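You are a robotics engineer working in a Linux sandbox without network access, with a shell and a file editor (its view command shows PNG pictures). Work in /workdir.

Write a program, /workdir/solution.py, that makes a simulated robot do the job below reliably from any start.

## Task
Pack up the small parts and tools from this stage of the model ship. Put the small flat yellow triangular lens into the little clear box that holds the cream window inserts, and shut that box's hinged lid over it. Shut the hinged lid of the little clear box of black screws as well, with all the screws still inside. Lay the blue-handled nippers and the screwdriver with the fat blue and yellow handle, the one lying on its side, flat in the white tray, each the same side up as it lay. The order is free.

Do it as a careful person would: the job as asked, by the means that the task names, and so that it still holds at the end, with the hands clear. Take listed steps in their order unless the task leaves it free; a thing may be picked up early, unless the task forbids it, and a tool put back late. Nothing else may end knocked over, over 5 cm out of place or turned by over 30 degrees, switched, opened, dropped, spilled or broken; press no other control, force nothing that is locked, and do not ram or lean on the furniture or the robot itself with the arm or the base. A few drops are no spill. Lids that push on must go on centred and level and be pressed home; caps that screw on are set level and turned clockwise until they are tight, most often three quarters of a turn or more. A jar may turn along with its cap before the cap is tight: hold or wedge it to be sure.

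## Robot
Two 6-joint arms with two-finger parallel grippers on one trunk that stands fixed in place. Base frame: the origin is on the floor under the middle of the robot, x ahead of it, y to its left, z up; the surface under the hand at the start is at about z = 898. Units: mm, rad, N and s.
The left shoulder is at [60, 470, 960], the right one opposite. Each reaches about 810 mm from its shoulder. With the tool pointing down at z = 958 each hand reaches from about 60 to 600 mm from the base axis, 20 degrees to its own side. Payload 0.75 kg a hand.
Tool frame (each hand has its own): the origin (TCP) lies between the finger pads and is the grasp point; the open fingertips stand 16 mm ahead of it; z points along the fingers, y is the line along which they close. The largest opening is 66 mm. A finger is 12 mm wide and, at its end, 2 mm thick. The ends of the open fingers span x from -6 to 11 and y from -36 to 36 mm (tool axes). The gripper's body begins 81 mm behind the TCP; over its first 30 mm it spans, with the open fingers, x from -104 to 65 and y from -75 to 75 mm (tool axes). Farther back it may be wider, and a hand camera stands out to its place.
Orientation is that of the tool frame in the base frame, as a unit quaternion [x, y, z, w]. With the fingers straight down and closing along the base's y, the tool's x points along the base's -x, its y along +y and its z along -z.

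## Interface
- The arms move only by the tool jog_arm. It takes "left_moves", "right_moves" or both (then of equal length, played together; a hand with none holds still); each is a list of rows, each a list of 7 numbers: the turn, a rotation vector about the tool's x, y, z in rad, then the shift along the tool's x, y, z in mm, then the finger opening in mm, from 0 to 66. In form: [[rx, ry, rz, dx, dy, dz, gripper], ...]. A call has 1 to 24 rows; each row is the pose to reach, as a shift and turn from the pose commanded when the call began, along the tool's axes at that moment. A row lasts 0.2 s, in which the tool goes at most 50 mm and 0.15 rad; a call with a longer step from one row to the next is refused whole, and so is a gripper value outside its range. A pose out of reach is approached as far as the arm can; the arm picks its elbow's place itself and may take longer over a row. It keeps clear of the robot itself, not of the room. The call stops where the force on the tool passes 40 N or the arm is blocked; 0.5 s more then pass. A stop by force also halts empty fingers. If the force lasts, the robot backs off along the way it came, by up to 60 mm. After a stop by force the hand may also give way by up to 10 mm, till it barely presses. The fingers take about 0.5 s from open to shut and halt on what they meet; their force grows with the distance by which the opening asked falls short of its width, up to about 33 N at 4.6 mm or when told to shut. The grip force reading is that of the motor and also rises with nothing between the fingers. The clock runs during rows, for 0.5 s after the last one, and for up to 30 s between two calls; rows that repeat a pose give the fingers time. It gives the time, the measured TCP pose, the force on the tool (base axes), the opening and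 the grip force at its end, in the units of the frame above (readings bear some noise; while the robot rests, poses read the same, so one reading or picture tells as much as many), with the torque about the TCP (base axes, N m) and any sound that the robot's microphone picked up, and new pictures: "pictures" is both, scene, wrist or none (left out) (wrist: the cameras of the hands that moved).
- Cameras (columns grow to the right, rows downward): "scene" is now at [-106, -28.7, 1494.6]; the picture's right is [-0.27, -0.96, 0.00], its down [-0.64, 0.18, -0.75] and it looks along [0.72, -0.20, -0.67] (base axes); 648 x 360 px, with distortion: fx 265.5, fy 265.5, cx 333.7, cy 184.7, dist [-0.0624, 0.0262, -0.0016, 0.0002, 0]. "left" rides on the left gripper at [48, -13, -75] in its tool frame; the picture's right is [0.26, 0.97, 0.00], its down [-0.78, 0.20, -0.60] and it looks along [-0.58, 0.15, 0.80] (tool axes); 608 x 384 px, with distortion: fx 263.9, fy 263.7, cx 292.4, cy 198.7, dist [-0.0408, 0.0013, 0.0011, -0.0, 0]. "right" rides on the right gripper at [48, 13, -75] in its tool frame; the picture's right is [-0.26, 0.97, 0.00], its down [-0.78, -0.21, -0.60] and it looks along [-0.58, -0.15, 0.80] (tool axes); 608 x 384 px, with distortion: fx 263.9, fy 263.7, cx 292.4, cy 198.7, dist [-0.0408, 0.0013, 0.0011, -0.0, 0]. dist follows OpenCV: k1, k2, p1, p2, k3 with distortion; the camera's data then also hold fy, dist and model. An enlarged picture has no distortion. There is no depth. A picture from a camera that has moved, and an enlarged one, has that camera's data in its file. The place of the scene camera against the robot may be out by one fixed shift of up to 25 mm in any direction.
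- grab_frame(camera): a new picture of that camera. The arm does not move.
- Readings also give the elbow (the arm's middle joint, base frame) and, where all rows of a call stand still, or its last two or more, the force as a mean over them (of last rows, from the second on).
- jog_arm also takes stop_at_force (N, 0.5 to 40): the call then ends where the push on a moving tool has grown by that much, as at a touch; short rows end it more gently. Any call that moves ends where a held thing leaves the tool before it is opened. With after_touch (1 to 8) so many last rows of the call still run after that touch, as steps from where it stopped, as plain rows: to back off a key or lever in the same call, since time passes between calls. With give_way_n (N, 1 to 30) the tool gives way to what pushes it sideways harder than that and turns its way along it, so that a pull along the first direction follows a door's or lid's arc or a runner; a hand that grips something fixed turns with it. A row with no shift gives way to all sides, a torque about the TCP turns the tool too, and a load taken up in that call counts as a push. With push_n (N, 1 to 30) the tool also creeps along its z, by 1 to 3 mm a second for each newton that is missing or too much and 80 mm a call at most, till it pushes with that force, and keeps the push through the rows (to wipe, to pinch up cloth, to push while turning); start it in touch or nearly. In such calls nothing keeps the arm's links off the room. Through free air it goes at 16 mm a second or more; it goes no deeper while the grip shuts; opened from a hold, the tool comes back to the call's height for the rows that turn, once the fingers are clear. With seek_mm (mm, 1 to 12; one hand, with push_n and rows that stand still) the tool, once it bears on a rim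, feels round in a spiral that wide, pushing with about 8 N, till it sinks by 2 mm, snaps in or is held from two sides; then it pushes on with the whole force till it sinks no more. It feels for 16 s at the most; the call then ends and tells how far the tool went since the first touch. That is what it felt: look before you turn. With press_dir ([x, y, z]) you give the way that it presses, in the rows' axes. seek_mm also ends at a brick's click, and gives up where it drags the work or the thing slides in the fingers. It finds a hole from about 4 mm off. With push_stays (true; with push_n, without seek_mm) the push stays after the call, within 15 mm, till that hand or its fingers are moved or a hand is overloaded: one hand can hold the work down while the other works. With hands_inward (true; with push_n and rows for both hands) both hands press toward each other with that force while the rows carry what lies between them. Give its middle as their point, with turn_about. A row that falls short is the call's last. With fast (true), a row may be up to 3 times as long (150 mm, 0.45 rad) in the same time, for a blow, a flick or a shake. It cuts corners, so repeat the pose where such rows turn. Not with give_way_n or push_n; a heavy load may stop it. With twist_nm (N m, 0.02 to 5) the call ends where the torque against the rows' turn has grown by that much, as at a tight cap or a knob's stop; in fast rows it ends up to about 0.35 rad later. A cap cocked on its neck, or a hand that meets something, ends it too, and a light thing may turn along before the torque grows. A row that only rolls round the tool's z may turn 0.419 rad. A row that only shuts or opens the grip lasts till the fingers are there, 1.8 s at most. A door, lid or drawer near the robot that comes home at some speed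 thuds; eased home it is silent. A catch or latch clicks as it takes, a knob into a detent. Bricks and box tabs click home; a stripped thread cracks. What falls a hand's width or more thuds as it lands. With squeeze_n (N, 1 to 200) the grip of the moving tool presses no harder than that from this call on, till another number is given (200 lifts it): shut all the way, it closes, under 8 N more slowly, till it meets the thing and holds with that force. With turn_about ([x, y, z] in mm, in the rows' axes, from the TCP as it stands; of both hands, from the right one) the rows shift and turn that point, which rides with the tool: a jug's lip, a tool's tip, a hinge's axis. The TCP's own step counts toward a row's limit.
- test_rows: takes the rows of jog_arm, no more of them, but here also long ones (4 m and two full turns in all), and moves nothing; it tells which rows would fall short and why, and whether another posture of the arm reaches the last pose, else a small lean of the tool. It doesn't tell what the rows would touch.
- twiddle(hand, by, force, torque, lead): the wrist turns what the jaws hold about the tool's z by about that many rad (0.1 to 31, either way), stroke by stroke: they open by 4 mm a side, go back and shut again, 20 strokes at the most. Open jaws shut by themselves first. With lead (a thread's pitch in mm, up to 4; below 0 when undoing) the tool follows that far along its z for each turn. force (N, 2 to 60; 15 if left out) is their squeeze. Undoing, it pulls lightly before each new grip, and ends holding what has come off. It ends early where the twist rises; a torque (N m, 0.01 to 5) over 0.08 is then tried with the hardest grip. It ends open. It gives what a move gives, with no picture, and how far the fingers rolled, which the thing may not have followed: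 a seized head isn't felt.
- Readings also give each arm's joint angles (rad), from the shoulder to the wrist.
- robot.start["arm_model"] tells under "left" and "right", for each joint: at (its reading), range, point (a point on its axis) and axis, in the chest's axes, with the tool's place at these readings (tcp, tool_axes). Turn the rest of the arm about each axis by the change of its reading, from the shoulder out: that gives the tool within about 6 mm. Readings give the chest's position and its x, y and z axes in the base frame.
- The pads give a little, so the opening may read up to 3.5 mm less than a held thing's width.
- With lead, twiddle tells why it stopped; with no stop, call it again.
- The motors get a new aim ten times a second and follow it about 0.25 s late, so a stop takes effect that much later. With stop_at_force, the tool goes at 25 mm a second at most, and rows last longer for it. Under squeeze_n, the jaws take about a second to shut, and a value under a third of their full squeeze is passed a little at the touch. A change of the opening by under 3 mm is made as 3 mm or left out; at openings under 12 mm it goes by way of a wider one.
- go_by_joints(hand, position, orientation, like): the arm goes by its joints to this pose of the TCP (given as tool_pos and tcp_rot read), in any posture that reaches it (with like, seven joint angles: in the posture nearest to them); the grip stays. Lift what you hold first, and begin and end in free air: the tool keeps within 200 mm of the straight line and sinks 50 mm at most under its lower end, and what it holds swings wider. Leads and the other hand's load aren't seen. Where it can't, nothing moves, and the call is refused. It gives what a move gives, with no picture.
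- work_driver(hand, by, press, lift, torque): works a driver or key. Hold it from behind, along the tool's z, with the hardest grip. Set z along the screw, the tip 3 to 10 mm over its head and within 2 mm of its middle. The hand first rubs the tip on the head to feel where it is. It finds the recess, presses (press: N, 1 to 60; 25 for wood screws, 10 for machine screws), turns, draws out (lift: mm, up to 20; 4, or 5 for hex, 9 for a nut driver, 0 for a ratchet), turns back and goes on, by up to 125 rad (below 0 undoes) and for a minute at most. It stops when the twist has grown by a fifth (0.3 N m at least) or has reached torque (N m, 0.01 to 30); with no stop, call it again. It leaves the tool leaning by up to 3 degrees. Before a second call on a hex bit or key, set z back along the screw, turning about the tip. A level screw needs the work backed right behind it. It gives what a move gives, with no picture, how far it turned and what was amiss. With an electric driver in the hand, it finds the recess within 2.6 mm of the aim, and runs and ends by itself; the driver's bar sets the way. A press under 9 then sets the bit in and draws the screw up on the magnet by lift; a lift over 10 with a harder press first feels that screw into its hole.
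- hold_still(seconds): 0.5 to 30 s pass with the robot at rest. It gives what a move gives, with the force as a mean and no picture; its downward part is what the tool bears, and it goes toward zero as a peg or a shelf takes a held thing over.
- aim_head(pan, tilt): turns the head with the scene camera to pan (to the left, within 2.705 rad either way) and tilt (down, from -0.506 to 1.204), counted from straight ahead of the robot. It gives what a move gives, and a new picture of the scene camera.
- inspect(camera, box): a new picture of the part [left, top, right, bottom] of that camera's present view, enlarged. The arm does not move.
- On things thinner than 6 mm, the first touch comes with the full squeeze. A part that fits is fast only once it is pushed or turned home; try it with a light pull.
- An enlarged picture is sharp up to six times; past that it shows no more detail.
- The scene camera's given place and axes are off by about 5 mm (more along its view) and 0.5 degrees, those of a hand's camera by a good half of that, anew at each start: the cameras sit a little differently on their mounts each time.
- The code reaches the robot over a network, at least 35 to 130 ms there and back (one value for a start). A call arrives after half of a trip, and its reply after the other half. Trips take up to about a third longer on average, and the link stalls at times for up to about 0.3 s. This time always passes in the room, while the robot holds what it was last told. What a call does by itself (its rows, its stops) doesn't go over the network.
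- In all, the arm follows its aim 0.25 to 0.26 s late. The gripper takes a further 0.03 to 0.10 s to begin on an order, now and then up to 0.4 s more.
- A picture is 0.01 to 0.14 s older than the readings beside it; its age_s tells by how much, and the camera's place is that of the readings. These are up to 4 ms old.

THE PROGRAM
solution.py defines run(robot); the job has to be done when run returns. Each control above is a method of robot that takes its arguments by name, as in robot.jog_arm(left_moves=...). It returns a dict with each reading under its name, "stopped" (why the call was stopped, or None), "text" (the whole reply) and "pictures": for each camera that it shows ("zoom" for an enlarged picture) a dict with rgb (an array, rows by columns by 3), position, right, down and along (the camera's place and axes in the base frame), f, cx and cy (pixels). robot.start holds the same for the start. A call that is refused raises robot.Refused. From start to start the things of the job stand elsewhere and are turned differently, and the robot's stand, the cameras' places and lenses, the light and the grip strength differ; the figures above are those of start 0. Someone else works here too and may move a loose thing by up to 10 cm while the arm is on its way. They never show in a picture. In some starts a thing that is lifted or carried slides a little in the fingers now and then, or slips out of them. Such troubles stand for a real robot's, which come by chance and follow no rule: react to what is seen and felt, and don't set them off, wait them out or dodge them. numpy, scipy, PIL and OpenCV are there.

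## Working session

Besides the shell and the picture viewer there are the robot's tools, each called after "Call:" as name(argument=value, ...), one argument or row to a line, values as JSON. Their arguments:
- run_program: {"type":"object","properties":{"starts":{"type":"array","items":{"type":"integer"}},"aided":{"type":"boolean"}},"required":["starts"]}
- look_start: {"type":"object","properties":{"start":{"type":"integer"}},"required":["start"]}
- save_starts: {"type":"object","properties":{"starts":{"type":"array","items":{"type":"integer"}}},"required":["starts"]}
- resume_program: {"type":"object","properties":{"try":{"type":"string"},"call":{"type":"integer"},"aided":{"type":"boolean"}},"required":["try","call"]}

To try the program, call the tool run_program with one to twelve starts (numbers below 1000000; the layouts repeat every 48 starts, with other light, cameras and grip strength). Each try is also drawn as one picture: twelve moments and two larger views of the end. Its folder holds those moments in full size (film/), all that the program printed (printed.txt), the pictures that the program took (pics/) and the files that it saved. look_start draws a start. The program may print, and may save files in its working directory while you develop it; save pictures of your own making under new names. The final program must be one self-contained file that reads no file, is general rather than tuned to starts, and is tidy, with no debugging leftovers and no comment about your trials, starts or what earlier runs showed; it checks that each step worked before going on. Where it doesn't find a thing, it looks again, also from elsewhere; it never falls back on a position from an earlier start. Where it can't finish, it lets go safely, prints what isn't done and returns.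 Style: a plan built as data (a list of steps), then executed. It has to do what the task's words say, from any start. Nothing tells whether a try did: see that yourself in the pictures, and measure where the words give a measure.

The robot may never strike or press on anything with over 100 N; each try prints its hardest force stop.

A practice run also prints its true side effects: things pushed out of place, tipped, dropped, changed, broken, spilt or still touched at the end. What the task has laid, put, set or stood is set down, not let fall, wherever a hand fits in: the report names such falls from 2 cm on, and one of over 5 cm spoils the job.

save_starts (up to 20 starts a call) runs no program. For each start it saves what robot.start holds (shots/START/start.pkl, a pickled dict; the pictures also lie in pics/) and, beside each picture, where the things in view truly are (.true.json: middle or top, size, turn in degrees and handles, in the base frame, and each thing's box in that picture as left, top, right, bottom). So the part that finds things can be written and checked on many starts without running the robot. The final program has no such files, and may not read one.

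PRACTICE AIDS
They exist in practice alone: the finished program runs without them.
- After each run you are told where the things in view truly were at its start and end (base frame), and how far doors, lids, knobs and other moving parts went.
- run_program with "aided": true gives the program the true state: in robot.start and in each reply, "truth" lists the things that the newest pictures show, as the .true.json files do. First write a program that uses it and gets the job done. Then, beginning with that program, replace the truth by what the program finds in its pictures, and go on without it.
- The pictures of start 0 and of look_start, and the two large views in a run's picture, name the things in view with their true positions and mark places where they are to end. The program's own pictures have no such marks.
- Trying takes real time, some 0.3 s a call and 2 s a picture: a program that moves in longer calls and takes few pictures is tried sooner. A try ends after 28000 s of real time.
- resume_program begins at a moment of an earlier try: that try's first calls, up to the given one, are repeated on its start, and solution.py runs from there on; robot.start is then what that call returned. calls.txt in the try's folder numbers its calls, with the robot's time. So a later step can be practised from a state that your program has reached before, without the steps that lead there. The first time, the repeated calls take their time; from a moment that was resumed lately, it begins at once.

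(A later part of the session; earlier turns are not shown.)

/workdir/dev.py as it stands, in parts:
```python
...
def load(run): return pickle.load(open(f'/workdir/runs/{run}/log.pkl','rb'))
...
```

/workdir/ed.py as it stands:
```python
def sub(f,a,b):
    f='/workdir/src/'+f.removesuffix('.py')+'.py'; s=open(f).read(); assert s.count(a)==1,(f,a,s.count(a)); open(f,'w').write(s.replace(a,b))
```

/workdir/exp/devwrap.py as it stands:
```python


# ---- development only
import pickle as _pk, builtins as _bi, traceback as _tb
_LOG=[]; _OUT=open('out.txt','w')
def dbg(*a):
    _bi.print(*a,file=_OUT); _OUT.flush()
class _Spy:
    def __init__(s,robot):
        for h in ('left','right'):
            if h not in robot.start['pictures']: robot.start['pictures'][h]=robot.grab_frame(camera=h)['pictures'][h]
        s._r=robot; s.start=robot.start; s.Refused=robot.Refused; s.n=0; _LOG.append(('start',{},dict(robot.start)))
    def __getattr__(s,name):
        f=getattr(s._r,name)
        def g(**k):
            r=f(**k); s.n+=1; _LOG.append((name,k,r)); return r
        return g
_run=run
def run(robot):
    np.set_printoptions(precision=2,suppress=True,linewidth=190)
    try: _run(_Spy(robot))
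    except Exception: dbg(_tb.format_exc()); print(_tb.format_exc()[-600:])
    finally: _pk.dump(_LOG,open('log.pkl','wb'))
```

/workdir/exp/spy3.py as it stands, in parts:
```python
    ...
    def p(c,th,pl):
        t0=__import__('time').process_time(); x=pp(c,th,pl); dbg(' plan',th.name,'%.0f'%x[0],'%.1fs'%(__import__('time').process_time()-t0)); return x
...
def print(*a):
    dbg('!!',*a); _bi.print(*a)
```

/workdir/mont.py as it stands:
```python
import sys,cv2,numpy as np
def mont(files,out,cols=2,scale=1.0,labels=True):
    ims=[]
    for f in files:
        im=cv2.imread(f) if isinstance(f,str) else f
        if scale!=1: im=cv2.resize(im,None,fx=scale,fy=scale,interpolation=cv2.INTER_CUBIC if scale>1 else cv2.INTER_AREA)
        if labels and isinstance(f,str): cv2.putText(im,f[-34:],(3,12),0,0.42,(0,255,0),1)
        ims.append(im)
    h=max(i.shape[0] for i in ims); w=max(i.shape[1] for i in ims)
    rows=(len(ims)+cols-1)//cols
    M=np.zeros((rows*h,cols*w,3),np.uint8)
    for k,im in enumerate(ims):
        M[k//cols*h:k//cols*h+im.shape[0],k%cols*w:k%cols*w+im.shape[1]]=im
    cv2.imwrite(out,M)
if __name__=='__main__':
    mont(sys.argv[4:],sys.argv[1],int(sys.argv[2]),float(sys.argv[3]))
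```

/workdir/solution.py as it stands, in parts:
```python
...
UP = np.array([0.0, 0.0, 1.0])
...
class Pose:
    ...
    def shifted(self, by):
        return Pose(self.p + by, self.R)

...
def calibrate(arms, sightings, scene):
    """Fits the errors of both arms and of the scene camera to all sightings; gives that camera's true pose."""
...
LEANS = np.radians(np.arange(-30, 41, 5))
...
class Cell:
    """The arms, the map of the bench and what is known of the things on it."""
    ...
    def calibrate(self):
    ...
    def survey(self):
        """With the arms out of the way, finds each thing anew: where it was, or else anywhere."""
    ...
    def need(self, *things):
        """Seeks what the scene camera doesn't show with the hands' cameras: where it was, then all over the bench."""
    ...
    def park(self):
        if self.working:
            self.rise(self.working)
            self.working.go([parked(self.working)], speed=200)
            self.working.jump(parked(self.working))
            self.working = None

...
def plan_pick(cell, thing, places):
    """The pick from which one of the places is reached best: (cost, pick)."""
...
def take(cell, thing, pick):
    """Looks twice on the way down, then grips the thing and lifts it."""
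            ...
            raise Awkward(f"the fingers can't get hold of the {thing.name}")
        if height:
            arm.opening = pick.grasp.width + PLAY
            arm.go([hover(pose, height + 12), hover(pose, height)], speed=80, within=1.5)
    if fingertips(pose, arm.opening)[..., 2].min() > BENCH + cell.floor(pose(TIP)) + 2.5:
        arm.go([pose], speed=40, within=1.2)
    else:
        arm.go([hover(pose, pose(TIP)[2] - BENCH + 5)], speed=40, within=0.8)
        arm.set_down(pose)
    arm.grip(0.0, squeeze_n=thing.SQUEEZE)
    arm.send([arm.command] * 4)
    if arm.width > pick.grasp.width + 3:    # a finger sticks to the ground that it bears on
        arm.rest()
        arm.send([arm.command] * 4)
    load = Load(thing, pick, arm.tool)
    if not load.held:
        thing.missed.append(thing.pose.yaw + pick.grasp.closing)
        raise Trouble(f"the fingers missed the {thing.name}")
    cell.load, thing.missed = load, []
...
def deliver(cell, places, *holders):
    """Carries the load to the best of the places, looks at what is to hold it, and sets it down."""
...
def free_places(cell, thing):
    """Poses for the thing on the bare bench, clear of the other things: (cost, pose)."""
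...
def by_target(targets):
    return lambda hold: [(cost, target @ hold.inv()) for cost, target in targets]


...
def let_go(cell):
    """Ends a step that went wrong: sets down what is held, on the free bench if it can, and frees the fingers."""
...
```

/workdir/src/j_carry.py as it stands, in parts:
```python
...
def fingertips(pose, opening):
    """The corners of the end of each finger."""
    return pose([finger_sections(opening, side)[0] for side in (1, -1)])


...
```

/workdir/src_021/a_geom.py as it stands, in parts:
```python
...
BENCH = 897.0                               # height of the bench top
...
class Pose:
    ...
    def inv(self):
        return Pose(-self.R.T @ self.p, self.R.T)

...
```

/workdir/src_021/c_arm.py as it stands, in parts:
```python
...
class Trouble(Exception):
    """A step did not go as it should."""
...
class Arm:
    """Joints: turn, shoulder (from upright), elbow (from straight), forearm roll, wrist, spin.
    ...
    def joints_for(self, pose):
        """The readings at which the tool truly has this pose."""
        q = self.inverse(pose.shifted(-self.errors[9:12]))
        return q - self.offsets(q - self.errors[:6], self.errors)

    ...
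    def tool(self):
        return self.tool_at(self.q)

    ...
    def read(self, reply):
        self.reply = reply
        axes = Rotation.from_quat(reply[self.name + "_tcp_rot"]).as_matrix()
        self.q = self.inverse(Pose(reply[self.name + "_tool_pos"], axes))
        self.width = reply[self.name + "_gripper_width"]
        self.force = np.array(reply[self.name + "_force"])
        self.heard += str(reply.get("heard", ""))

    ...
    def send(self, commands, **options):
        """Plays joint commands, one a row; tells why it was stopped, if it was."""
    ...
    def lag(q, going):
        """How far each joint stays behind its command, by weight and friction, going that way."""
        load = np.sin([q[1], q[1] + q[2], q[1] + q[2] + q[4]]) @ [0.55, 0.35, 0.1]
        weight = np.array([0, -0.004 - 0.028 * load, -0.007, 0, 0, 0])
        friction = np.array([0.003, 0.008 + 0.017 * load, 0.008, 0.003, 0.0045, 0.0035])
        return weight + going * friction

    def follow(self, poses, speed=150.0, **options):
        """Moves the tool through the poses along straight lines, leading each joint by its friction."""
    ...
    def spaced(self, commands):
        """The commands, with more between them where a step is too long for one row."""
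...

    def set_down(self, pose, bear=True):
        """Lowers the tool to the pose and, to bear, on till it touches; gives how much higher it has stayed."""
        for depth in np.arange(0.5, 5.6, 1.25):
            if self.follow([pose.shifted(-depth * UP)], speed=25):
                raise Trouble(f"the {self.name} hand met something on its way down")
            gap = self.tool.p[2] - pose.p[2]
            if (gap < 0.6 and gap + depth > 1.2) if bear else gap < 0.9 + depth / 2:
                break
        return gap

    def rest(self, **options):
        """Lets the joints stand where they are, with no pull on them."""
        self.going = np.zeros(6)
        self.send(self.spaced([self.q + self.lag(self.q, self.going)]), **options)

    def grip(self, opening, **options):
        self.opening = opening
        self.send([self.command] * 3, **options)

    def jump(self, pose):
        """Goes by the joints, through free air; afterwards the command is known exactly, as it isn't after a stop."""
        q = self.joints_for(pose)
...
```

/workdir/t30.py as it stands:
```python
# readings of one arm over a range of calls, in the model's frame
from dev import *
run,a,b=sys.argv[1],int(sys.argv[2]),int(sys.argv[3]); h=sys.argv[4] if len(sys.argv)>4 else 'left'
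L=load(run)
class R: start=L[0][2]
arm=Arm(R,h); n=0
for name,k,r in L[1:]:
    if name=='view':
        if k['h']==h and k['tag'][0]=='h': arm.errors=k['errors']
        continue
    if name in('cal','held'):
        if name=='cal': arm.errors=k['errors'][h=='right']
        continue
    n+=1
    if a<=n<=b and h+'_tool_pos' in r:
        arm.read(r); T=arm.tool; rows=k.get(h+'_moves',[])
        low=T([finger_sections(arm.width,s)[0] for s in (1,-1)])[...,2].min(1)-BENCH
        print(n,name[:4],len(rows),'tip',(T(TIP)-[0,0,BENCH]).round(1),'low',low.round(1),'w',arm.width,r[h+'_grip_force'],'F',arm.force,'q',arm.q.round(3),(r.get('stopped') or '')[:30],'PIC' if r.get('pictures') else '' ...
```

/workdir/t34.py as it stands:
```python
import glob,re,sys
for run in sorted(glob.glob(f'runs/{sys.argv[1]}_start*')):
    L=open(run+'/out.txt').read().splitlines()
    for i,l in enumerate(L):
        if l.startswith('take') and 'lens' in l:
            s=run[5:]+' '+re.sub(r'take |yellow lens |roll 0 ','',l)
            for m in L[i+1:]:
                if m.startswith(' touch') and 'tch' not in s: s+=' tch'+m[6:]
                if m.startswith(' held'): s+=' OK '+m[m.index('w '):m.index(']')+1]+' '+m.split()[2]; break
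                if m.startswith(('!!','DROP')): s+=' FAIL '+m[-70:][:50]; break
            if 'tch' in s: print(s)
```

```bash
cd /workdir && grep -n "touch\|^take" runs/023_start96/out.txt | cut -c1-80 | tr '\n' ';'; echo; python3 t30.py 023_start96 158 166 | cut -c1-110;  python3 t30.py 023_start96 177 190 | cut -c1-110; python3 t30.py 023_start96 201 213 | cut -c1-110; echo; python3 t30.py 023_start105 172 180 | cut -c1-110;python3 t30.py 023_start105 192 208 | cut -c1-110
```

```text
9:take 71 yellow lens left lean 0 roll 0 flip 0 [ 4. -0.  1.];12: touch [ 0.5 -0.1 -0.1];20:take 109 yellow lens left lean 5 roll 0 flip 0 [2. 3. 1.];23: touch [-0.9  0.4  0.2];31:take 152 yellow lens left lean 10 roll 0 flip 0 [-2.  3.  1.];34: touch [ 0.6  0.1 -0.3];38:take 171 yellow lens left lean 10 roll 0 flip 0 [-2.  3.  1.];41: touch [-0.6  1.2  0.2];45:take 195 yellow lens left lean 10 roll 0 flip 0 [-2.  3.  1.];48: touch [-0.1  0.3  0.1];54: touch [-1.5  0.9 -2.3];
158 jog_ 1 tip [490.4 150.   15.4] low [14.5 14.6] w 29.3 0.0 F [-9.7  7.2 -5. ] q [-0.57  0.82  0.89 -0.16  1
159 jog_ 1 tip [490.4 149.9  15.6] low [14.7 14.8] w 29.3 0.1 F [-10.3   6.8  -4.7] q [-0.57  0.82  0.89 -0.16
160 jog_ 2 tip [490.8 149.3   5. ] low [4.1 4.2] w 29.3 0.0 F [ 2.7 -0.1  6.7] q [-0.57  0.83  0.91 -0.16  1.3
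161 jog_ 1 tip [491.2 149.    0.6] low [-0.3 -0.2] w 29.3 0.1 F [ 5.3 -2.1  9.4] q [-0.57  0.84  0.92 -0.16  1
162 jog_ 1 tip [491.3 149.    0.5] low [-0.3 -0.4] w 29.4 0.4 F [11.3 -7.4 -1.5] q [-0.57  0.83  0.92 -0.16  1
163 jog_ 3 tip [491.  148.6   0.8] low [-0.  -0.1] w 16.0 13.4 F [ 8.4 -6.  -0.8] q [-0.57  0.83  0.92 -0.16  
164 jog_ 4 tip [491.  148.6   1. ] low [0.2 0.1] w 16.0 13.9 F [ 9.2 -4.6  0.5] q [-0.57  0.83  0.92 -0.16  1.
165 jog_ 4 tip [491.2 147.2  19.1] low [18.3 18.3] w 0.0 21.2 F [-6.8  5.  -3.1] q [-0.58  0.83  0.87 -0.16  1
166 jog_ 6 tip [492.3 159.1  97.1] low [96.2 96.2] w 0.0 21.1 F [ 1.8 -2.2 -8.1] q [-0.56  0.77  0.7  -0.15  1
177 jog_ 1 tip [489.2 150.5  15.9] low [15.1 15.1] w 30.7 0.1 F [-4.4  3.7  3.3] q [-0.57  0.81  0.91 -0.16  1
178 jog_ 1 tip [489.1 150.4  15.2] low [14.4 14.4] w 30.7 0.1 F [-5.8  3.9 -3.9] q [-0.57  0.81  0.91 -0.16  1
179 jog_ 1 tip [489.2 150.4  15.4] low [14.5 14.6] w 30.7 0.0 F [-5.6  3.2 -3.4] q [-0.57  0.81  0.91 -0.16  1
180 jog_ 2 tip [489.9 150.6   5.6] low [4.7 4.7] w 30.7 0.0 F [ 3.  -0.7  6.6] q [-0.57  0.82  0.93 -0.15  1.3
181 jog_ 1 tip [489.6 150.1   5.3] low [4.4 4.4] w 30.7 0.1 F [-15.   10.4  -2.7] q [-0.58  0.82  0.93 -0.15  
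182 jog_ 1 tip [489.6 149.9   4.3] low [3.5 3.5] w 30.7 0.0 F [-18.8  11.3  -3. ] q [-0.58  0.82  0.92 -0.15  
183 jog_ 1 tip [489.1 149.8   4.4] low [3.5 3.6] w 30.7 0.0 F [ 17.9 -12.4  -1.2] q [-0.58  0.83  0.92 -0.15  
184 jog_ 1 tip [488.9 149.8   5.1] low [4.2 4.3] w 30.7 0.0 F [ 3.7 -2.2 -5.3] q [-0.58  0.82  0.92 -0.15  1.3
185 jog_ 2 tip [488.3 149.9   0.6] low [-0.2 -0.2] w 30.2 0.1 F [12.  -5.9 14.6] q [-0.58  0.82  0.94 -0.15  1
186 jog_ 1 tip [489.  149.6   1.1] low [0.2 0.2] w 30.7 0.4 F [-14.1  11.    2.5] q [-0.58  0.82  0.94 -0.15  
187 jog_ 3 tip [490.5 147.6   0.8] low [-0.  -0.1] w 16.0 13.0 F [-17.3  10.9   0.2] q [-0.58  0.83  0.93 -0.1
188 jog_ 4 tip [490.6 147.4   0.8] low [-0.  -0.1] w 16.0 13.2 F [-15.7  10.7   0.1] q [-0.58  0.83  0.93 -0.1
189 jog_ 4 tip [489.6 147.9  19.7] low [18.8 18.8] w 0.0 2.8 F [-6.1  3.3 -3. ] q [-0.58  0.81  0.89 -0.15  1.
190 jog_ 6 tip [488.6 159.   96.3] low [95.4 95.3] w 0.0 3.3 F [ 2.5 -1.7 -7.1] q [-0.56  0.75  0.75 -0.15  1.
201 jog_ 1 tip [486.8 151.1  14.9] low [14.  14.1] w 28.0 0.0 F [ 2.  -1.3 -0.7] q [-0.58  0.81  0.92 -0.14  1
202 jog_ 2 tip [487.7 149.4   6.5] low [5.6 5.6] w 28.0 0.0 F [ 2.  -0.1  5.6] q [-0.58  0.81  0.93 -0.15  1.3
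203 jog_ 1 tip [487.6 147.9   3. ] low [2.  2.3] w 28.0 0.0 F [-17.   10.7  -1.8] q [-0.58  0.82  0.93 -0.15  
204 jog_ 1 tip [488.  149.5   4. ] low [3.2 3.2] w 28.0 0.1 F [ 20.9 -14.   -0.8] q [-0.58  0.82  0.94 -0.15  
205 jog_ 1 tip [487.6 149.7   4.4] low [3.6 3.6] w 28.0 0.1 F [-6.1  5.3 -0.2] q [-0.58  0.82  0.93 -0.14  1.3
206 jog_ 1 tip [489.8 148.5   7. ] low [6.1 6.1] w 28.0 0.1 F [-5.4  2.6 -2.5] q [-0.58  0.82  0.93 -0.15  1.3
207 jog_ 1 tip [488.4 148.4   5.4] low [4.6 4.5] w 28.0 0.1 F [-4.2  3.4  2.7] q [-0.58  0.82  0.93 -0.15  1.3
208 jog_ 2 tip [488.3 147.7   1.1] low [0.3 0.3] w 27.7 0.1 F [ 1.2 -0.3  8.3] q [-0.58  0.82  0.93 -0.15  1.3
209 jog_ 1 tip [488.6 147.8   0.9] low [0.1 0.1] w 27.3 0.1 F [ 9.7 -6.  13.9] q [-0.58  0.83  0.93 -0.15  1.3
210 jog_ 3 tip [489.8 146.1   1.1] low [0.2 0.2] w 16.1 13.4 F [ 2.1 -0.5  8.4] q [-0.58  0.83  0.93 -0.15  1.
211 jog_ 4 tip [489.8 146.1   1.1] low [0.2 0.2] w 16.1 13.2 F [ 1.7 -0.1  8. ] q [-0.58  0.83  0.93 -0.15  1.
212 jog_ 4 tip [489.  147.   31.8] low [31.  30.9] w 16.1 12.9 F [ 2.  -0.5 -8.7] q [-0.58  0.81  0.86 -0.14  
213 jog_ 1 tip [489.  147.   32.6] low [31.8 31.7] w 16.1 12.9 F [12.4 -8.4  3.3] q [-0.58  0.81  0.86 -0.14  

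172 jog_ 1 tip [371.7  25.    5.7] low [5. 5.] w 0.0 0.9 F [ 5.4 -8.5 -5.6] q [-0.92  0.8   0.95 -0.08  1.29 -
173 jog_ 1 tip [371.4  24.9   7.2] low [6.5 6.5] w 0.0 1.0 F [ 3.6 -3.2 -7.8] q [-0.92  0.8   0.95 -0.07  1.3 
174 jog_ 1 tip [369.8  25.9   2. ] low [1.3 1.3] w 0.0 1.2 F [ 2.8 -3.3  5.5] q [-0.92  0.8   0.97 -0.08  1.28
175 jog_ 1 tip [370.2  25.3   1.1] low [0.4 0.4] w 0.0 1.1 F [-12.2  16.5  -1.7] q [-0.92  0.81  0.97 -0.07  1
176 jog_ 1 tip [371.5  24.8   0.7] low [0. 0.] w 0.0 1.1 F [-9.5 11.8  1.4] q [-0.92  0.81  0.97 -0.07  1.27 -
177 jog_ 1 tip [371.7  24.5   0.7] low [-0.1 -0.1] w 0.0 1.1 F [-5.8  8.   2.2] q [-0.92  0.81  0.96 -0.07  1.
178 jog_ 8 tip [338.6  24.3  -1.6] low [-2.4 -2.4] w 0.0 1.4 F [ 14.9 -18.4  -0.4] q [-0.97  0.74  1.09 -0.07 
179 jog_ 1 tip [339.   23.2   7. ] low [6.3 6.3] w 0.0 1.4 F [ 0.   0.1 -8.3] q [-0.98  0.74  1.06 -0.06  1.25
180 jog_ 5 tip [339.4  37.3  82.5] low [81.8 81.8] w 0.0 1.1 F [ 0.3 -0.1 -7.9] q [-0.96  0.66  0.94 -0.06  1.
192 jog_ 1 tip [365.8  26.2  14.8] low [13.2 13. ] w 30.6 0.0 F [ 10.4 -15.2  -2.1] q [-0.98  0.64  1.23  0.06
193 jog_ 1 tip [365.9  26.4  16. ] low [14.4 14.2] w 30.6 0.0 F [ 3.8 -6.2  2.4] q [-0.98  0.64  1.22  0.06  0
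194 jog_ 1 tip [366.   26.4  16. ] low [14.4 14.2] w 30.6 0.1 F [ 3.5 -6.3  1.7] q [-0.98  0.64  1.22  0.06  0
195 jog_ 2 tip [368.8  25.1   5.1] low [3.5 3.4] w 30.6 0.1 F [ 0.9 -1.7  6.2] q [-0.98  0.66  1.23  0.07  0.9
196 jog_ 1 tip [371.5  22.7  10. ] low [8.2 8.4] w 30.6 0.0 F [-1.9  2.1 -7.6] q [-0.97  0.66  1.21  0.05  0.9
197 jog_ 1 tip [370.3  23.8   8.7] low [6.9 7. ] w 30.6 0.1 F [ 12.  -17.1  -0.5] q [-0.97  0.66  1.21  0.06  
198 jog_ 1 tip [368.5  24.5   4.3] low [2.6 2.5] w 30.6 0.0 F [ 12.5 -17.   -1.2] q [-0.98  0.66  1.23  0.06  
199 jog_ 1 tip [368.4  25.1   7.1] low [5.5 5.4] w 30.6 0.0 F [-0.1 -0.7 -8.3] q [-0.98  0.66  1.23  0.06  0.9
200 jog_ 2 tip [370.1  23.    1.8] low [0.2 0.2] w 30.6 0.0 F [-9.8 14.7 -0.6] q [-0.98  0.67  1.22  0.06  0.9
201 jog_ 1 tip [370.1  22.9  -0.1] low [-1.9 -1.8] w 30.6 0.1 F [-1.2 -0.1  6.8] q [-0.97  0.67  1.23  0.06  0
202 jog_ 1 tip [370.2  23.   -0.2] low [-1.9 -1.9] w 30.4 0.1 F [ 2.3 -4.6  9.9] q [-0.98  0.67  1.23  0.06  0
203 jog_ 1 tip [370.2  22.9  -0.2] low [-1.9 -1.9] w 30.6 0.0 F [ 0.5 -3.2 12.6] q [-0.97  0.67  1.23  0.06  0
204 jog_ 3 tip [374.6  24.6  -0.2] low [-1.9 -1.9] w 15.0 14.5 F [ 2.2 -2.2  9.5] q [-0.97  0.67  1.23  0.06  
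205 jog_ 4 tip [374.6  24.6  -0.2] low [-1.9 -1.9] w 15.0 14.4 F [ 1.1 -1.8  9.5] q [-0.97  0.67  1.23  0.06  
206 jog_ 4 tip [370.4  22.5  31.1] low [29.4 29.4] w 0.0 20.0 F [ 0.1  1.  -9.2] q [-0.97  0.65  1.16  0.05  1
207 jog_ 1 tip [369.8  22.2  31.6] low [29.9 29.9] w 0.0 20.7 F [-0.1 -0.1 -0.9] q [-0.98  0.65  1.16  0.06  1
208 jog_ 1 tip [369.8  22.2  31.7] low [30. 30.] w 0.0 20.7 F [ 0.1 -0.7 -0.8] q [-0.98  0.65  1.16  0.06  1.0
```

```bash
cd /workdir && cat > exp/pick.py <<'E'
def run(robot):
    global LEANS
    cell=Cell(robot); cell.calibrate(); rng=np.random.default_rng(int(abs(cell.tray.pose.p[0])*1000)); lens=cell.lens; ALL=LEANS
    for n in range(PICKS):
        spots=list(free_places(cell,lens)); spots=[p for c,p in spots if c==0 and p.p[1]>-40 and p.p[0]>300]
        for k in range(40):
            t=spots[rng.integers(len(spots))]; LEANS=np.radians([rng.choice([0,5,10,10,15,20,25,30])]) if k<30 else ALL
            places=by_target([(0.,t)]); cost,pick=plan_pick(cell,lens,places)
            if pick and cost<150: break
        try:
            n0=robot.n; take(cell,lens,pick); deliver(cell,places)
        except Trouble as e:
            dbg('!!',e); let_go(cell); cell.survey(); cell.need(lens)
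    cell.park()
E
cat > build_pick.sh <<'E'
cd /workdir; (cat src/*.py exp/setup.py exp/spy2.py exp/spy3.py; echo "PICKS=$1"; cat exp/pick.py exp/devwrap.py) > solution.py; python3 -c "import solution" && rm -f out.txt
E
cp -r src src_023
python3 - <<'E'
from ed import sub
s=open('src/c_arm.py').read()
a=s.index('    def set_down('); b=s.index('    def grip(')
s=s[:a]+'''    def set_down(self, pose, bear=True):
        """Lowers the tool to the pose and, to bear, on till it stands on something; gives how much higher that is."""
        down = self.joints_for(pose.shifted(-UP)) - self.joints_for(pose)
        stopped, gap = self.follow([pose.shifted(-0.5 * UP)], speed=25), np.inf
        for depth in np.arange(0.5, 6.0, 1.25):
            if stopped:
                raise Trouble(f"the {self.name} hand met something on its way down")
            before, gap = gap, self.tool.p[2] - pose.p[2]
            if depth > 5 or ((before - gap < 0.4 and gap + depth > 2) if bear else gap < 0.9 + depth / 2):
                break
            self.going, goal = np.sign(down) * (np.abs(down) > 0.0005), self.joints_for(pose.shifted(-(depth + 1.25) * UP))
            stopped = self.send(self.spaced([goal + self.lag(goal, self.going)]))
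        return gap

    def rest(self, pull=0.0):
        """Lets the joints stand where they are, with no pull on them or only that share of their friction."""
        command = self.q + self.lag(self.q, pull * self.going)
        self.going = np.zeros(6)
        self.send(self.spaced([command]))

'''+s[b:]
open('src/c_arm.py','w').write(s)
sub('j_carry','''        arm.set_down(pose)
    arm.grip(0.0''','''        arm.set_down(pose)
        arm.rest(pull=0.3)
    arm.grip(0.0''')
E
grep -n "rest(" src/*.py; sh build_pick.sh 10
```

```text
src/c_arm.py:201:    def rest(self, pull=0.0):
src/c_arm.py:222:            self.rest()
src/j_carry.py:168:        arm.rest(pull=0.3)
src/j_carry.py:172:        arm.rest()
```

Call:
run_program(
  starts=[96,105,17],
)

```text
start 96: the program ran to its end; ended at 586 s after 367 calls; force stops 0; side effects: none; picture: runs/024_start96/film.png
truly, at the start (base frame, mm): yellow lens middle [396.0, 116.0, 898.0], turned 36.0 degrees; window box middle [477.0, 83.0, 905.0], turned 158.0 degrees; window box lid middle [463.0, 47.0, 939.0], turned to 105.0 degrees (shut 0.0, open 150.0); screw box lid middle [477.0, -110.0, 938.0], turned to 105.0 degrees (shut 0.0, open 178.0); sprue nippers middle [560.0, -130.0, 902.0], turned -90.0 degrees; parts tray top [480.0, -260.0, 900.0], turned 0.0 degrees; cross-head screwdriver middle [371.0, -170.0, 910.0], turned -17.0 degrees; screw box middle [440.0, -110.0, 905.0], turned -90.0 degrees; window insert middle [458.0, 75.0, 903.0], turned -28.0 degrees; parts tray middle [480.0, -260.0, 907.0], turned 0.0 degrees; window insert middle [468.0, 100.0, 903.0], turned -78.0 degrees; window insert middle [470.0, 70.0, 903.0], turned -63.0 degrees; window insert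 middle [477.0, 85.0, 903.0], turned -113.0 degrees; window insert middle [481.0, 97.0, 903.0], turned -27.0 degrees; nipper handle middle [515.0, -139.0, 901.0], turned to -0.0 degrees (shut 0.0, open 16.0); strip of black tape middle [599.0, -261.0, 900.0], turned -90.0 degrees
truly, at the end (base frame, mm): yellow lens middle [332.0, 95.0, 898.0], turned -150.0 degrees; window box middle [477.0, 83.0, 905.0], turned 158.0 degrees; window box lid middle [463.0, 47.0, 939.0], turned to 105.0 degrees (shut 0.0, open 150.0); screw box lid middle [477.0, -110.0, 938.0], turned to 105.0 degrees (shut 0.0, open 178.0); sprue nippers middle [560.0, -130.0, 902.0], turned -90.0 degrees; parts tray top [480.0, -260.0, 900.0], turned 0.0 degrees; cross-head screwdriver middle [371.0, -170.0, 910.0], turned -17.0 degrees; bridge deck middle [398.0, 613.0, 907.0], turned -90.0 degrees; parts tray middle [480.0, -260.0, 907.0], turned 0.0 degrees; small screw middle [423.0, -126.0, 903.0], turned 139.0 degrees; water bottle cap middle [400.0, 810.0, 1051.0], turned -90.0 degrees; small screw middle [432.0, -126.0, 903.0], turned -31.0 degrees; pipette middle [593.0, 408.0, 905.0], turned 8.0 degrees; small screw middle [424.0, -118.0, 903.0], turned -78.0 degrees; model holder stand middle [610.0, -542.0, 930.0], turned -90.0 degrees; small screw middle [440.0, -126.0, 903.0], turned -60.0 degrees
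truly, parts that move: window box lid turns from 0 (shut) to 150 (open) degrees: 105 at the start, 105 to 105 on the way, 105 at the end; screw box lid turns from 0 (shut) to 178 (open) degrees: 105 at the start, 105 to 105 on the way, 105 at the end; nipper handle turns from 0 (shut) to 16 (open) degrees: -0 at the start, -0 to -0 on the way, -0 at the end; work light key slides from 0 (shut) to 1 (open) mm: -0 at the start, -0 to -0 on the way, -0 at the end; remote number 8 key slides from 0 (shut) to 1 (open) mm: -0 at the start, -0 to -0 on the way, -0 at the end

start 105: the program ran to its end; ended at 575 s after 359 calls; force stops 0; side effects: none; picture: runs/024_start105/film.png
truly, at the start (base frame, mm): yellow lens middle [293.0, 61.0, 898.0], turned 10.0 degrees; window box middle [397.0, 78.0, 905.0], turned -23.0 degrees; window box lid middle [412.0, 113.0, 939.0], turned to 105.0 degrees (shut 0.0, open 150.0); screw box lid middle [427.0, -10.0, 938.0], turned to 105.0 degrees (shut 0.0, open 178.0); sprue nippers middle [510.0, -30.0, 902.0], turned -90.0 degrees; parts tray top [430.0, -160.0, 900.0], turned 0.0 degrees; cross-head screwdriver middle [321.0, -70.0, 910.0], turned -17.0 degrees; window insert middle [383.0, 83.0, 903.0], turned 80.0 degrees; window insert middle [379.0, 70.0, 903.0], turned 144.0 degrees; window insert middle [390.0, 97.0, 903.0], turned 109.0 degrees; window insert middle [397.0, 76.0, 903.0], turned 65.0 degrees; window insert middle [393.0, 64.0, 903.0], turned 151.0 degrees; window insert middle [405.0, 91.0, 903.0], turned 115.0 degrees; window insert middle [405.0, 60.0, 903.0], turned 100.0 degrees; screw box middle [390.0, -10.0, 905.0], turned -90.0 degrees; window insert middle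 [410.0, 70.0, 903.0], turned 104.0 degrees
truly, at the end (base frame, mm): yellow lens middle [444.0, 185.0, 898.0], turned 90.0 degrees; window box middle [397.0, 78.0, 905.0], turned -23.0 degrees; window box lid middle [412.0, 113.0, 939.0], turned to 105.0 degrees (shut 0.0, open 150.0); screw box lid middle [427.0, -10.0, 938.0], turned to 105.0 degrees (shut 0.0, open 178.0); sprue nippers middle [510.0, -30.0, 902.0], turned -90.0 degrees; parts tray top [430.0, -160.0, 900.0], turned 0.0 degrees; cross-head screwdriver middle [321.0, -70.0, 910.0], turned -17.0 degrees; port frame screw middle [254.0, -636.0, 913.0], turned to 0.0 degrees (shut 0.0, open 3240.0); metal ship frame middle [335.0, -680.0, 903.0], turned -90.0 degrees; starboard frame screw middle [254.0, -724.0, 913.0], turned to 0.0 degrees (shut 0.0, open 3240.0); model holder stand middle [560.0, -442.0, 930.0], turned -90.0 degrees; bridge deck middle [348.0, 713.0, 907.0], turned -90.0 degrees; pipette middle [543.0, 508.0, 905.0], turned 8.0 degrees; black pigment tub middle [534.0, -589.0, 922.0], turned -90.0 degrees; parts tray middle [430.0, -160.0, 907.0], turned 0.0 degrees; cable clip middle [557.0, 405.0, 906.0], turned -62.0 degrees
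truly, parts that move: window box lid turns from 0 (shut) to 150 (open) degrees: 105 at the start, 105 to 105 on the way, 105 at the end; screw box lid turns from 0 (shut) to 178 (open) degrees: 105 at the start, 105 to 105 on the way, 105 at the end; nipper handle turns from 0 (shut) to 16 (open) degrees: -0 at the start, -0 to -0 on the way, -0 at the end; work light key slides from 0 (shut) to 1 (open) mm: -0 at the start, -0 to -0 on the way, -0 at the end; tweezers leg turns from 0 (shut) to 5 (open) degrees: -0 at the start, -0 to -0 on the way, -0 at the end; lamp remote key slides from 0 (shut) to 1 (open) mm: -0 at the start, -0 to -0 on the way, -0 at the end; port frame screw turns from 0 (shut) to 3240 (open) degrees: 0 at the start, 0 to 0 on the way, 0 at the end; starboard frame screw turns from 0 (shut) to 3240 (open) degrees: 0 at the start, 0 to 0 on the way, 0 at the end

start 17: the program ran to its end; ended at 515 s after 347 calls; force stops 0; side effects: none; picture: runs/024_start17/film.png
truly, at the start (base frame, mm): yellow lens middle [453.0, 48.0, 898.0], turned 141.0 degrees; window box middle [343.0, 117.0, 905.0], turned 18.0 degrees; window box lid middle [331.0, 154.0, 939.0], turned to 105.0 degrees (shut 0.0, open 150.0); screw box lid middle [427.0, -110.0, 938.0], turned to 105.0 degrees (shut 0.0, open 178.0); sprue nippers middle [497.0, -94.0, 901.0], turned -98.0 degrees; parts tray top [430.0, -260.0, 900.0], turned 0.0 degrees; cross-head screwdriver middle [321.0, -170.0, 910.0], turned -17.0 degrees; window insert middle [329.0, 111.0, 903.0], turned 121.0 degrees; window insert middle [335.0, 99.0, 903.0], turned -174.0 degrees; window insert middle [325.0, 126.0, 903.0], turned 151.0 degrees; window insert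 middle [344.0, 116.0, 903.0], turned 107.0 degrees; window insert middle [349.0, 104.0, 903.0], turned -167.0 degrees; window insert middle [340.0, 132.0, 903.0], turned 157.0 degrees; window insert middle [361.0, 109.0, 903.0], turned 142.0 degrees; window insert middle [358.0, 120.0, 903.0], turned 146.0 degrees; window insert middle [352.0, 135.0, 903.0], turned -168.0 degrees
truly, at the end (base frame, mm): yellow lens middle [457.0, 41.0, 898.0], turned 94.0 degrees; window box middle [343.0, 117.0, 905.0], turned 18.0 degrees; window box lid middle [331.0, 154.0, 939.0], turned to 105.0 degrees (shut 0.0, open 150.0); screw box lid middle [427.0, -110.0, 938.0], turned to 105.0 degrees (shut 0.0, open 178.0); sprue nippers middle [497.0, -94.0, 901.0], turned -98.0 degrees; parts tray top [430.0, -260.0, 900.0], turned 0.0 degrees; cross-head screwdriver middle [321.0, -170.0, 910.0], turned -17.0 degrees; bridge deck middle [348.0, 613.0, 907.0], turned -90.0 degrees; parts tray middle [430.0, -260.0, 907.0], turned 0.0 degrees; port frame screw middle [254.0, -736.0, 913.0], turned to 0.0 degrees (shut 0.0, open 3240.0); pipette middle [543.0, 408.0, 905.0], turned 8.0 degrees; small screw middle [373.0, -126.0, 903.0], turned 139.0 degrees; small screw middle [382.0, -126.0, 903.0], turned -31.0 degrees; small screw middle [374.0, -119.0, 903.0], turned -78.0 degrees; small screw middle [390.0, -127.0, 903.0], turned -60.0 degrees; model holder stand middle [560.0, -542.0, 930.0], turned -90.0 degrees
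truly, parts that move: window box lid turns from 0 (shut) to 150 (open) degrees: 105 at the start, 105 to 105 on the way, 105 at the end; screw box lid turns from 0 (shut) to 178 (open) degrees: 105 at the start, 105 to 105 on the way, 105 at the end; nipper handle turns from 0 (shut) to 16 (open) degrees: -0 at the start, -0 to -0 on the way, -0 at the end; tweezers leg turns from 0 (shut) to 5 (open) degrees: -0 at the start, -0 to -0 on the way, -0 at the end; remote number 9 key slides from 0 (shut) to 1 (open) mm: -0 at the start, -0 to -0 on the way, -0 at the end; remote number 8 key slides from 0 (shut) to 1 (open) mm: -0 at the start, -0 to -0 on the way, -0 at the end; remote number 7 key slides from 0 (shut) to 1 (open) mm: -0 at the start, -0 to -0 on the way, -0 at the end; lamp remote key slides from 0 (shut) to 1 (open) mm: -0 at the start, -0 to -0 on the way, -0 at the end
```

```bash
cd /workdir && python3 t34.py 024 | cut -c5-120; grep -h "^!!" runs/024*/out.txt | cut -c1-140; grep -h "^release" runs/024*/out.txt | awk '{printf "%s ",$NF}'
```

```text
start105 71 left lean 10 flip 3 [-2.  3.  1.] tch [-0.4  0.3 -0.4] FAIL e held thing left the tool; the commanded po
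start105 96 left lean 20 flip 3 [-2.  3.  1.] tch [-0.5 -0.8  0.4] FAIL !! the fingers missed the yellow lens
start105 118 left lean 10 flip 0 [-4. -0.  1.] tch [ 1.2 -0.2 -0.1] OK w 15.4 d [0. 0. 0.] 0.86
start105 152 left lean 20 flip 0 [-2.  3.  1.] tch [0.3 1.  0.2] FAIL !! the fingers missed the yellow lens
start105 175 left lean 15 flip 3 [-4. -0.  1.] tch [ 1.4  0.8 -0.3] OK w 15.4 d [-0.1  0.   0. ] 0.84
start105 206 left lean 25 flip 0 [ 3. -2.  1.] tch [1.9 0.5 0.1] OK w 19.3 d [-0.4  0.   0.2] 1.04
start105 240 left lean 20 flip 3 [-4. -0.  1.] tch [ 0.6  0.9 -0.1] FAIL !! the fingers missed the yellow lens
start105 265 left lean 15 flip 0 [-4. -0.  1.] tch [ 0.7 -0.2 -0. ] FAIL e held thing left the tool; the commanded p
start105 293 left lean 20 flip 0 [ 4. -0.  1.] tch [1.4 0.3 0. ] OK w 15.4 d [ 0.1 -0.   0. ] 0.97
start105 323 left lean 15 flip 0 [ 4. -0.  1.] tch [ 1.4  0.1 -0.3] OK w 15.4 d [-0.7 -0.   0.2] 1.03
start17 71 left lean 10 flip 0 [-2.  3.  1.] tch [0.  0.1 0.2] FAIL !! the fingers missed the yellow lens
start17 101 left lean 10 flip 0 [-2.  3.  1.] tch [-0.2 -0.6  0.2] OK w 16.2 d [ 0.8  0.  -0.1] 1.04
start17 127 left lean 20 flip 0 [-2.  3.  1.] tch [ 0.5 -1.1  0.3] OK w 16.0 d [ 0.3  0.  -0.1] 1.03
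start17 157 left lean 0 flip 3 [-4. -0.  1.] tch [ 0.2 -0.3  0.2] FAIL !! the fingers missed the yellow lens
start17 185 left lean 15 flip 0 [-2.  3.  1.] tch [-0.2  0.4  0.3] FAIL e held thing left the tool; the commanded po
start17 209 left lean 30 flip 0 [-2.  3.  1.] tch [ 0.  -1.1  0.2] OK w 16.0 d [ 0.6  0.1 -0.4] 1.03
start17 237 left lean 30 flip 3 [ 3. -2.  1.] tch [-0.1 -0.7  0.4] FAIL !! the fingers missed the yellow lens
start17 259 left lean 25 flip 3 [ 3. -2.  1.] tch [0.1 0.7 0.6] FAIL !! the fingers missed the yellow lens
start17 281 left lean 30 flip 0 [-2.  3.  1.] tch [ 0.4 -0.8  0.4] OK w 16.0 d [ 0.5 -0.  -0.1] 1.02
start17 320 left lean 25 flip 3 [ 3. -2.  1.] tch [-1.2  0.3  0.6] FAIL !! the fingers missed the yellow lens
start96 71 left lean 25 flip 0 [-2.  3.  1.] tch [2.8 1.5 0.5] FAIL !! the fingers missed the yellow lens
start96 99 left lean 20 flip 0 [-4. -0.  1.] tch [-0.8 -0.3  0.5] FAIL e held thing left the tool; the commanded pos
start96 123 left lean 5 flip 0 [ 4. -0.  1.] tch [ 0.3 -0.1  0.2] OK w 16.0 d [ 0.3  0.1 -0. ] 0.94
start96 159 left lean 15 flip 0 [-2.  3.  1.] tch [-0.9 -1.1  0.1] OK w 16.0 d [ 0.2 -0.   0. ] 0.84
start96 192 left lean 15 flip 3 [ 4. -0.  1.] tch [-0.5 -1.1  0.3] FAIL e held thing left the tool; the commanded po
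start96 218 left lean 5 flip 3 [-4. -0.  1.] tch [-0.7 -0.8  0.4] OK w 15.5 d [-0.   0.1 -0. ] 0.85
start96 251 left lean 15 flip 0 [ 3. -2.  1.] tch [0.7 1.4 0.4] FAIL e held thing left the tool; the commanded pose 
start96 279 left lean 0 flip 3 [ 3. -2.  1.] tch [ 0.3 -0.1  0.3] FAIL !! the fingers missed the yellow lens
start96 304 left lean 30 flip 3 [-4. -0.  1.] tch [ 0.8 -0.5  0.6] OK w 15.4 d [ 0.2  0.  -0.1] 0.99
start96 332 left lean 30 flip 3 [ 4. -0.  1.] tch [ 0.7 -0.3  0.7] OK w 15.5 d [-0.  0.  0.] 0.85
!! the left hand was held up: stopped in row 4 (left hand): the held thing left the tool; the commanded pose is now the measured one
!! the fingers missed the yellow lens
!! the fingers missed the yellow lens
!! the fingers missed the yellow lens
!! the left hand was held up: stopped in row 4 (left hand): the held thing left the tool; the commanded pose is now the measured one
!! the fingers missed the yellow lens
!! the fingers missed the yellow lens
!! the left hand was held up: stopped in row 3 (left hand): the held thing left the tool; the commanded pose is now the measured one
!! the fingers missed the yellow lens
!! the fingers missed the yellow lens
!! there is no way to the place for the yellow lens
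!! the fingers missed the yellow lens
!! the fingers missed the yellow lens
!! the left hand was held up: stopped in row 3 (left hand): the held thing left the tool; the commanded pose is now the measured one
!! the left hand was held up: stopped in row 2 (left hand): the held thing left the tool; the commanded pose is now the measured one
!! the left hand was held up: stopped in row 2 (left hand): the held thing left the tool; the commanded pose is now the measured one
!! the fingers missed the yellow lens
!! there is no way to the place for the yellow lens
0.0 0.1 0.0 0.1 0.1 -0.5 -0.2 0.4 -0.1 0.3 0.2 -0.1 33.5 -0.1 
```

```bash
cd /workdir && cat > t38.py <<'E'
# each lens grip: the lowest fingertip height and force before and after shutting
from dev import *
import re
for run in sorted(glob.glob(f'runs/{sys.argv[1]}_start*')):
    L=load(run[5:])
    class R: start=L[0][2]
    arms={h:Arm(R,h) for h in('left','right')}; n=0; rows=[]
    for name,k,r in L[1:]:
        if name=='view':
            if k['tag'][0]=='h': arms[k['h']].errors=k['errors']
            continue
        if name in('cal','held'):
            if name=='cal':
                for i,h in enumerate(arms): arms[h].errors=k['errors'][i]
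            continue
        n+=1
        h='left' if 'left_moves' in k else 'right' if 'right_moves' in k else None
        if not h: continue
        a=arms[h]; a.read(r); T=a.tool
        rows.append((n,k.get('squeeze_n'),fingertips(T,a.width)[...,2].min()-BENCH,a.force[2],a.width,T,r['stopped']))
    for i,x in enumerate(rows):
        if x[1]==15:
            j=i+1
            while j<len(rows)-1 and rows[j][2]<3: j+=1
            ok=rows[j][4]>10 and not rows[j][6]
            d=rows[i-1][5].inv()(rows[i+1][5].p)
            print(run[14:],x[0],'lean %2.0f'%np.degrees(np.arccos(min(1,-x[5].R[2,2]))),' '.join('%.1f/%.0f'%(y[2],y[3]) for y in rows[i-4:i]),'|','%.1f/%.0f'%rows[i+1][2:4],'w',rows[i+1][4],'d',d[:2].round(1),'OK' if ok else 'FAIL')
E
python3 t38.py 024
```

```text
105 87 lean 10 -0.5/12 -0.6/13 -0.6/12 -0.6/5 | -0.5/5 w 15.9 d [0. 0.] FAIL
105 110 lean 20 4.6/7 0.4/10 0.3/14 0.3/3 | 1.6/-2 w 0.0 d [ 0.7 -0.2] FAIL
105 137 lean 10 0.0/1 -0.2/11 -0.2/12 -0.3/-0 | -0.2/1 w 15.4 d [0.  0.2] OK
105 168 lean 20 0.2/8 0.2/7 0.2/9 0.2/-2 | 2.0/2 w 0.0 d [-2.3 -0. ] FAIL
105 190 lean 15 -0.3/9 -0.5/12 -0.5/14 -0.5/2 | -0.0/2 w 15.4 d [-0.5  0.2] OK
105 223 lean 25 0.9/3 -0.0/9 0.1/11 0.0/6 | 0.2/2 w 19.3 d [-0.2  1.6] OK
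105 257 lean 20 -0.2/6 -0.2/10 -0.2/11 -0.2/-2 | 2.0/3 w 0.0 d [-0.6  0.3] FAIL
105 284 lean 15 -0.1/6 -0.1/9 -0.1/15 -0.2/8 | -0.1/4 w 15.4 d [0.5 2.7] FAIL
105 309 lean 20 -0.0/-0 -0.0/9 -0.0/8 -0.1/2 | -0.1/2 w 15.4 d [-0.1  0.3] OK
105 341 lean 15 -0.2/6 -0.3/11 -0.3/13 -0.3/3 | 0.0/5 w 15.4 d [-0.6  0.3] OK
17 93 lean 10 0.2/10 0.2/11 0.2/9 1.4/0 | 2.1/3 w 0.0 d [-1.   0.2] FAIL
17 113 lean 10 0.2/7 0.2/-2 0.2/4 0.2/-1 | 0.7/1 w 16.2 d [0.5 0.7] OK
17 141 lean 20 5.9/-3 0.3/-1 0.3/11 0.3/2 | 0.3/0 w 16.0 d [ 0.2 -0.1] OK
17 176 lean  0 0.1/3 0.1/2 0.1/2 1.0/-5 | 3.1/-4 w 0.0 d [-0.3  0.4] FAIL
17 200 lean 15 5.1/-9 0.2/11 0.2/10 0.2/1 | 0.2/2 w 15.7 d [0.4 0.7] FAIL
17 223 lean 30 0.2/1 0.2/12 0.2/11 0.2/3 | 0.3/1 w 16.0 d [-0.3  0.4] OK
17 250 lean 30 5.6/1 0.4/2 0.4/8 0.3/-1 | 6.3/2 w 0.0 d [-2.4 -1.6] FAIL
17 272 lean 25 4.6/6 0.6/2 0.5/9 2.2/-1 | 2.6/-2 w 0.0 d [-0.5 -0.2] FAIL
17 295 lean 30 3.9/-1 0.5/0 0.3/9 0.4/2 | 0.6/2 w 16.0 d [-0.2  0.5] OK
17 338 lean 25 4.3/4 0.5/9 0.6/8 0.6/-1 | 2.7/-1 w 0.0 d [-0.9 -0.8] FAIL
96 91 lean 25 4.6/-2 0.5/13 0.5/16 0.4/-2 | 2.5/5 w 0.0 d [1.2 0.8] FAIL
96 115 lean 20 5.8/2 0.6/8 0.5/6 0.5/5 | 0.5/2 w 15.5 d [-0.  -0.1] FAIL
96 142 lean  5 0.4/9 0.2/15 0.2/15 0.2/5 | 0.0/4 w 16.0 d [0.1 0.1] OK
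96 176 lean 15 0.9/7 0.1/11 0.1/13 -0.0/5 | 0.1/2 w 16.0 d [0.1 0.1] OK
96 209 lean 15 4.1/-1 0.1/12 0.2/10 0.1/4 | 0.1/5 w 15.8 d [ 0.5 -0. ] FAIL
96 233 lean  5 5.2/-0 0.5/8 0.4/13 0.4/5 | 0.4/2 w 15.5 d [0.2 0.3] OK
96 268 lean 15 4.4/4 0.3/10 0.3/10 0.2/3 | 0.2/2 w 19.2 d [ 0.4 -0.1] FAIL
96 295 lean  1 4.3/0 0.7/5 0.3/10 1.5/-3 | 2.7/1 w 0.0 d [ 0.5 -1.7] FAIL
96 315 lean 30 5.5/0 0.9/3 0.6/13 0.6/2 | 0.7/-0 w 15.4 d [-0.1  0.6] OK
96 347 lean 30 1.6/2 0.7/10 0.7/11 0.7/0 | 1.0/0 w 15.5 d [-0.2  0.1] OK
```

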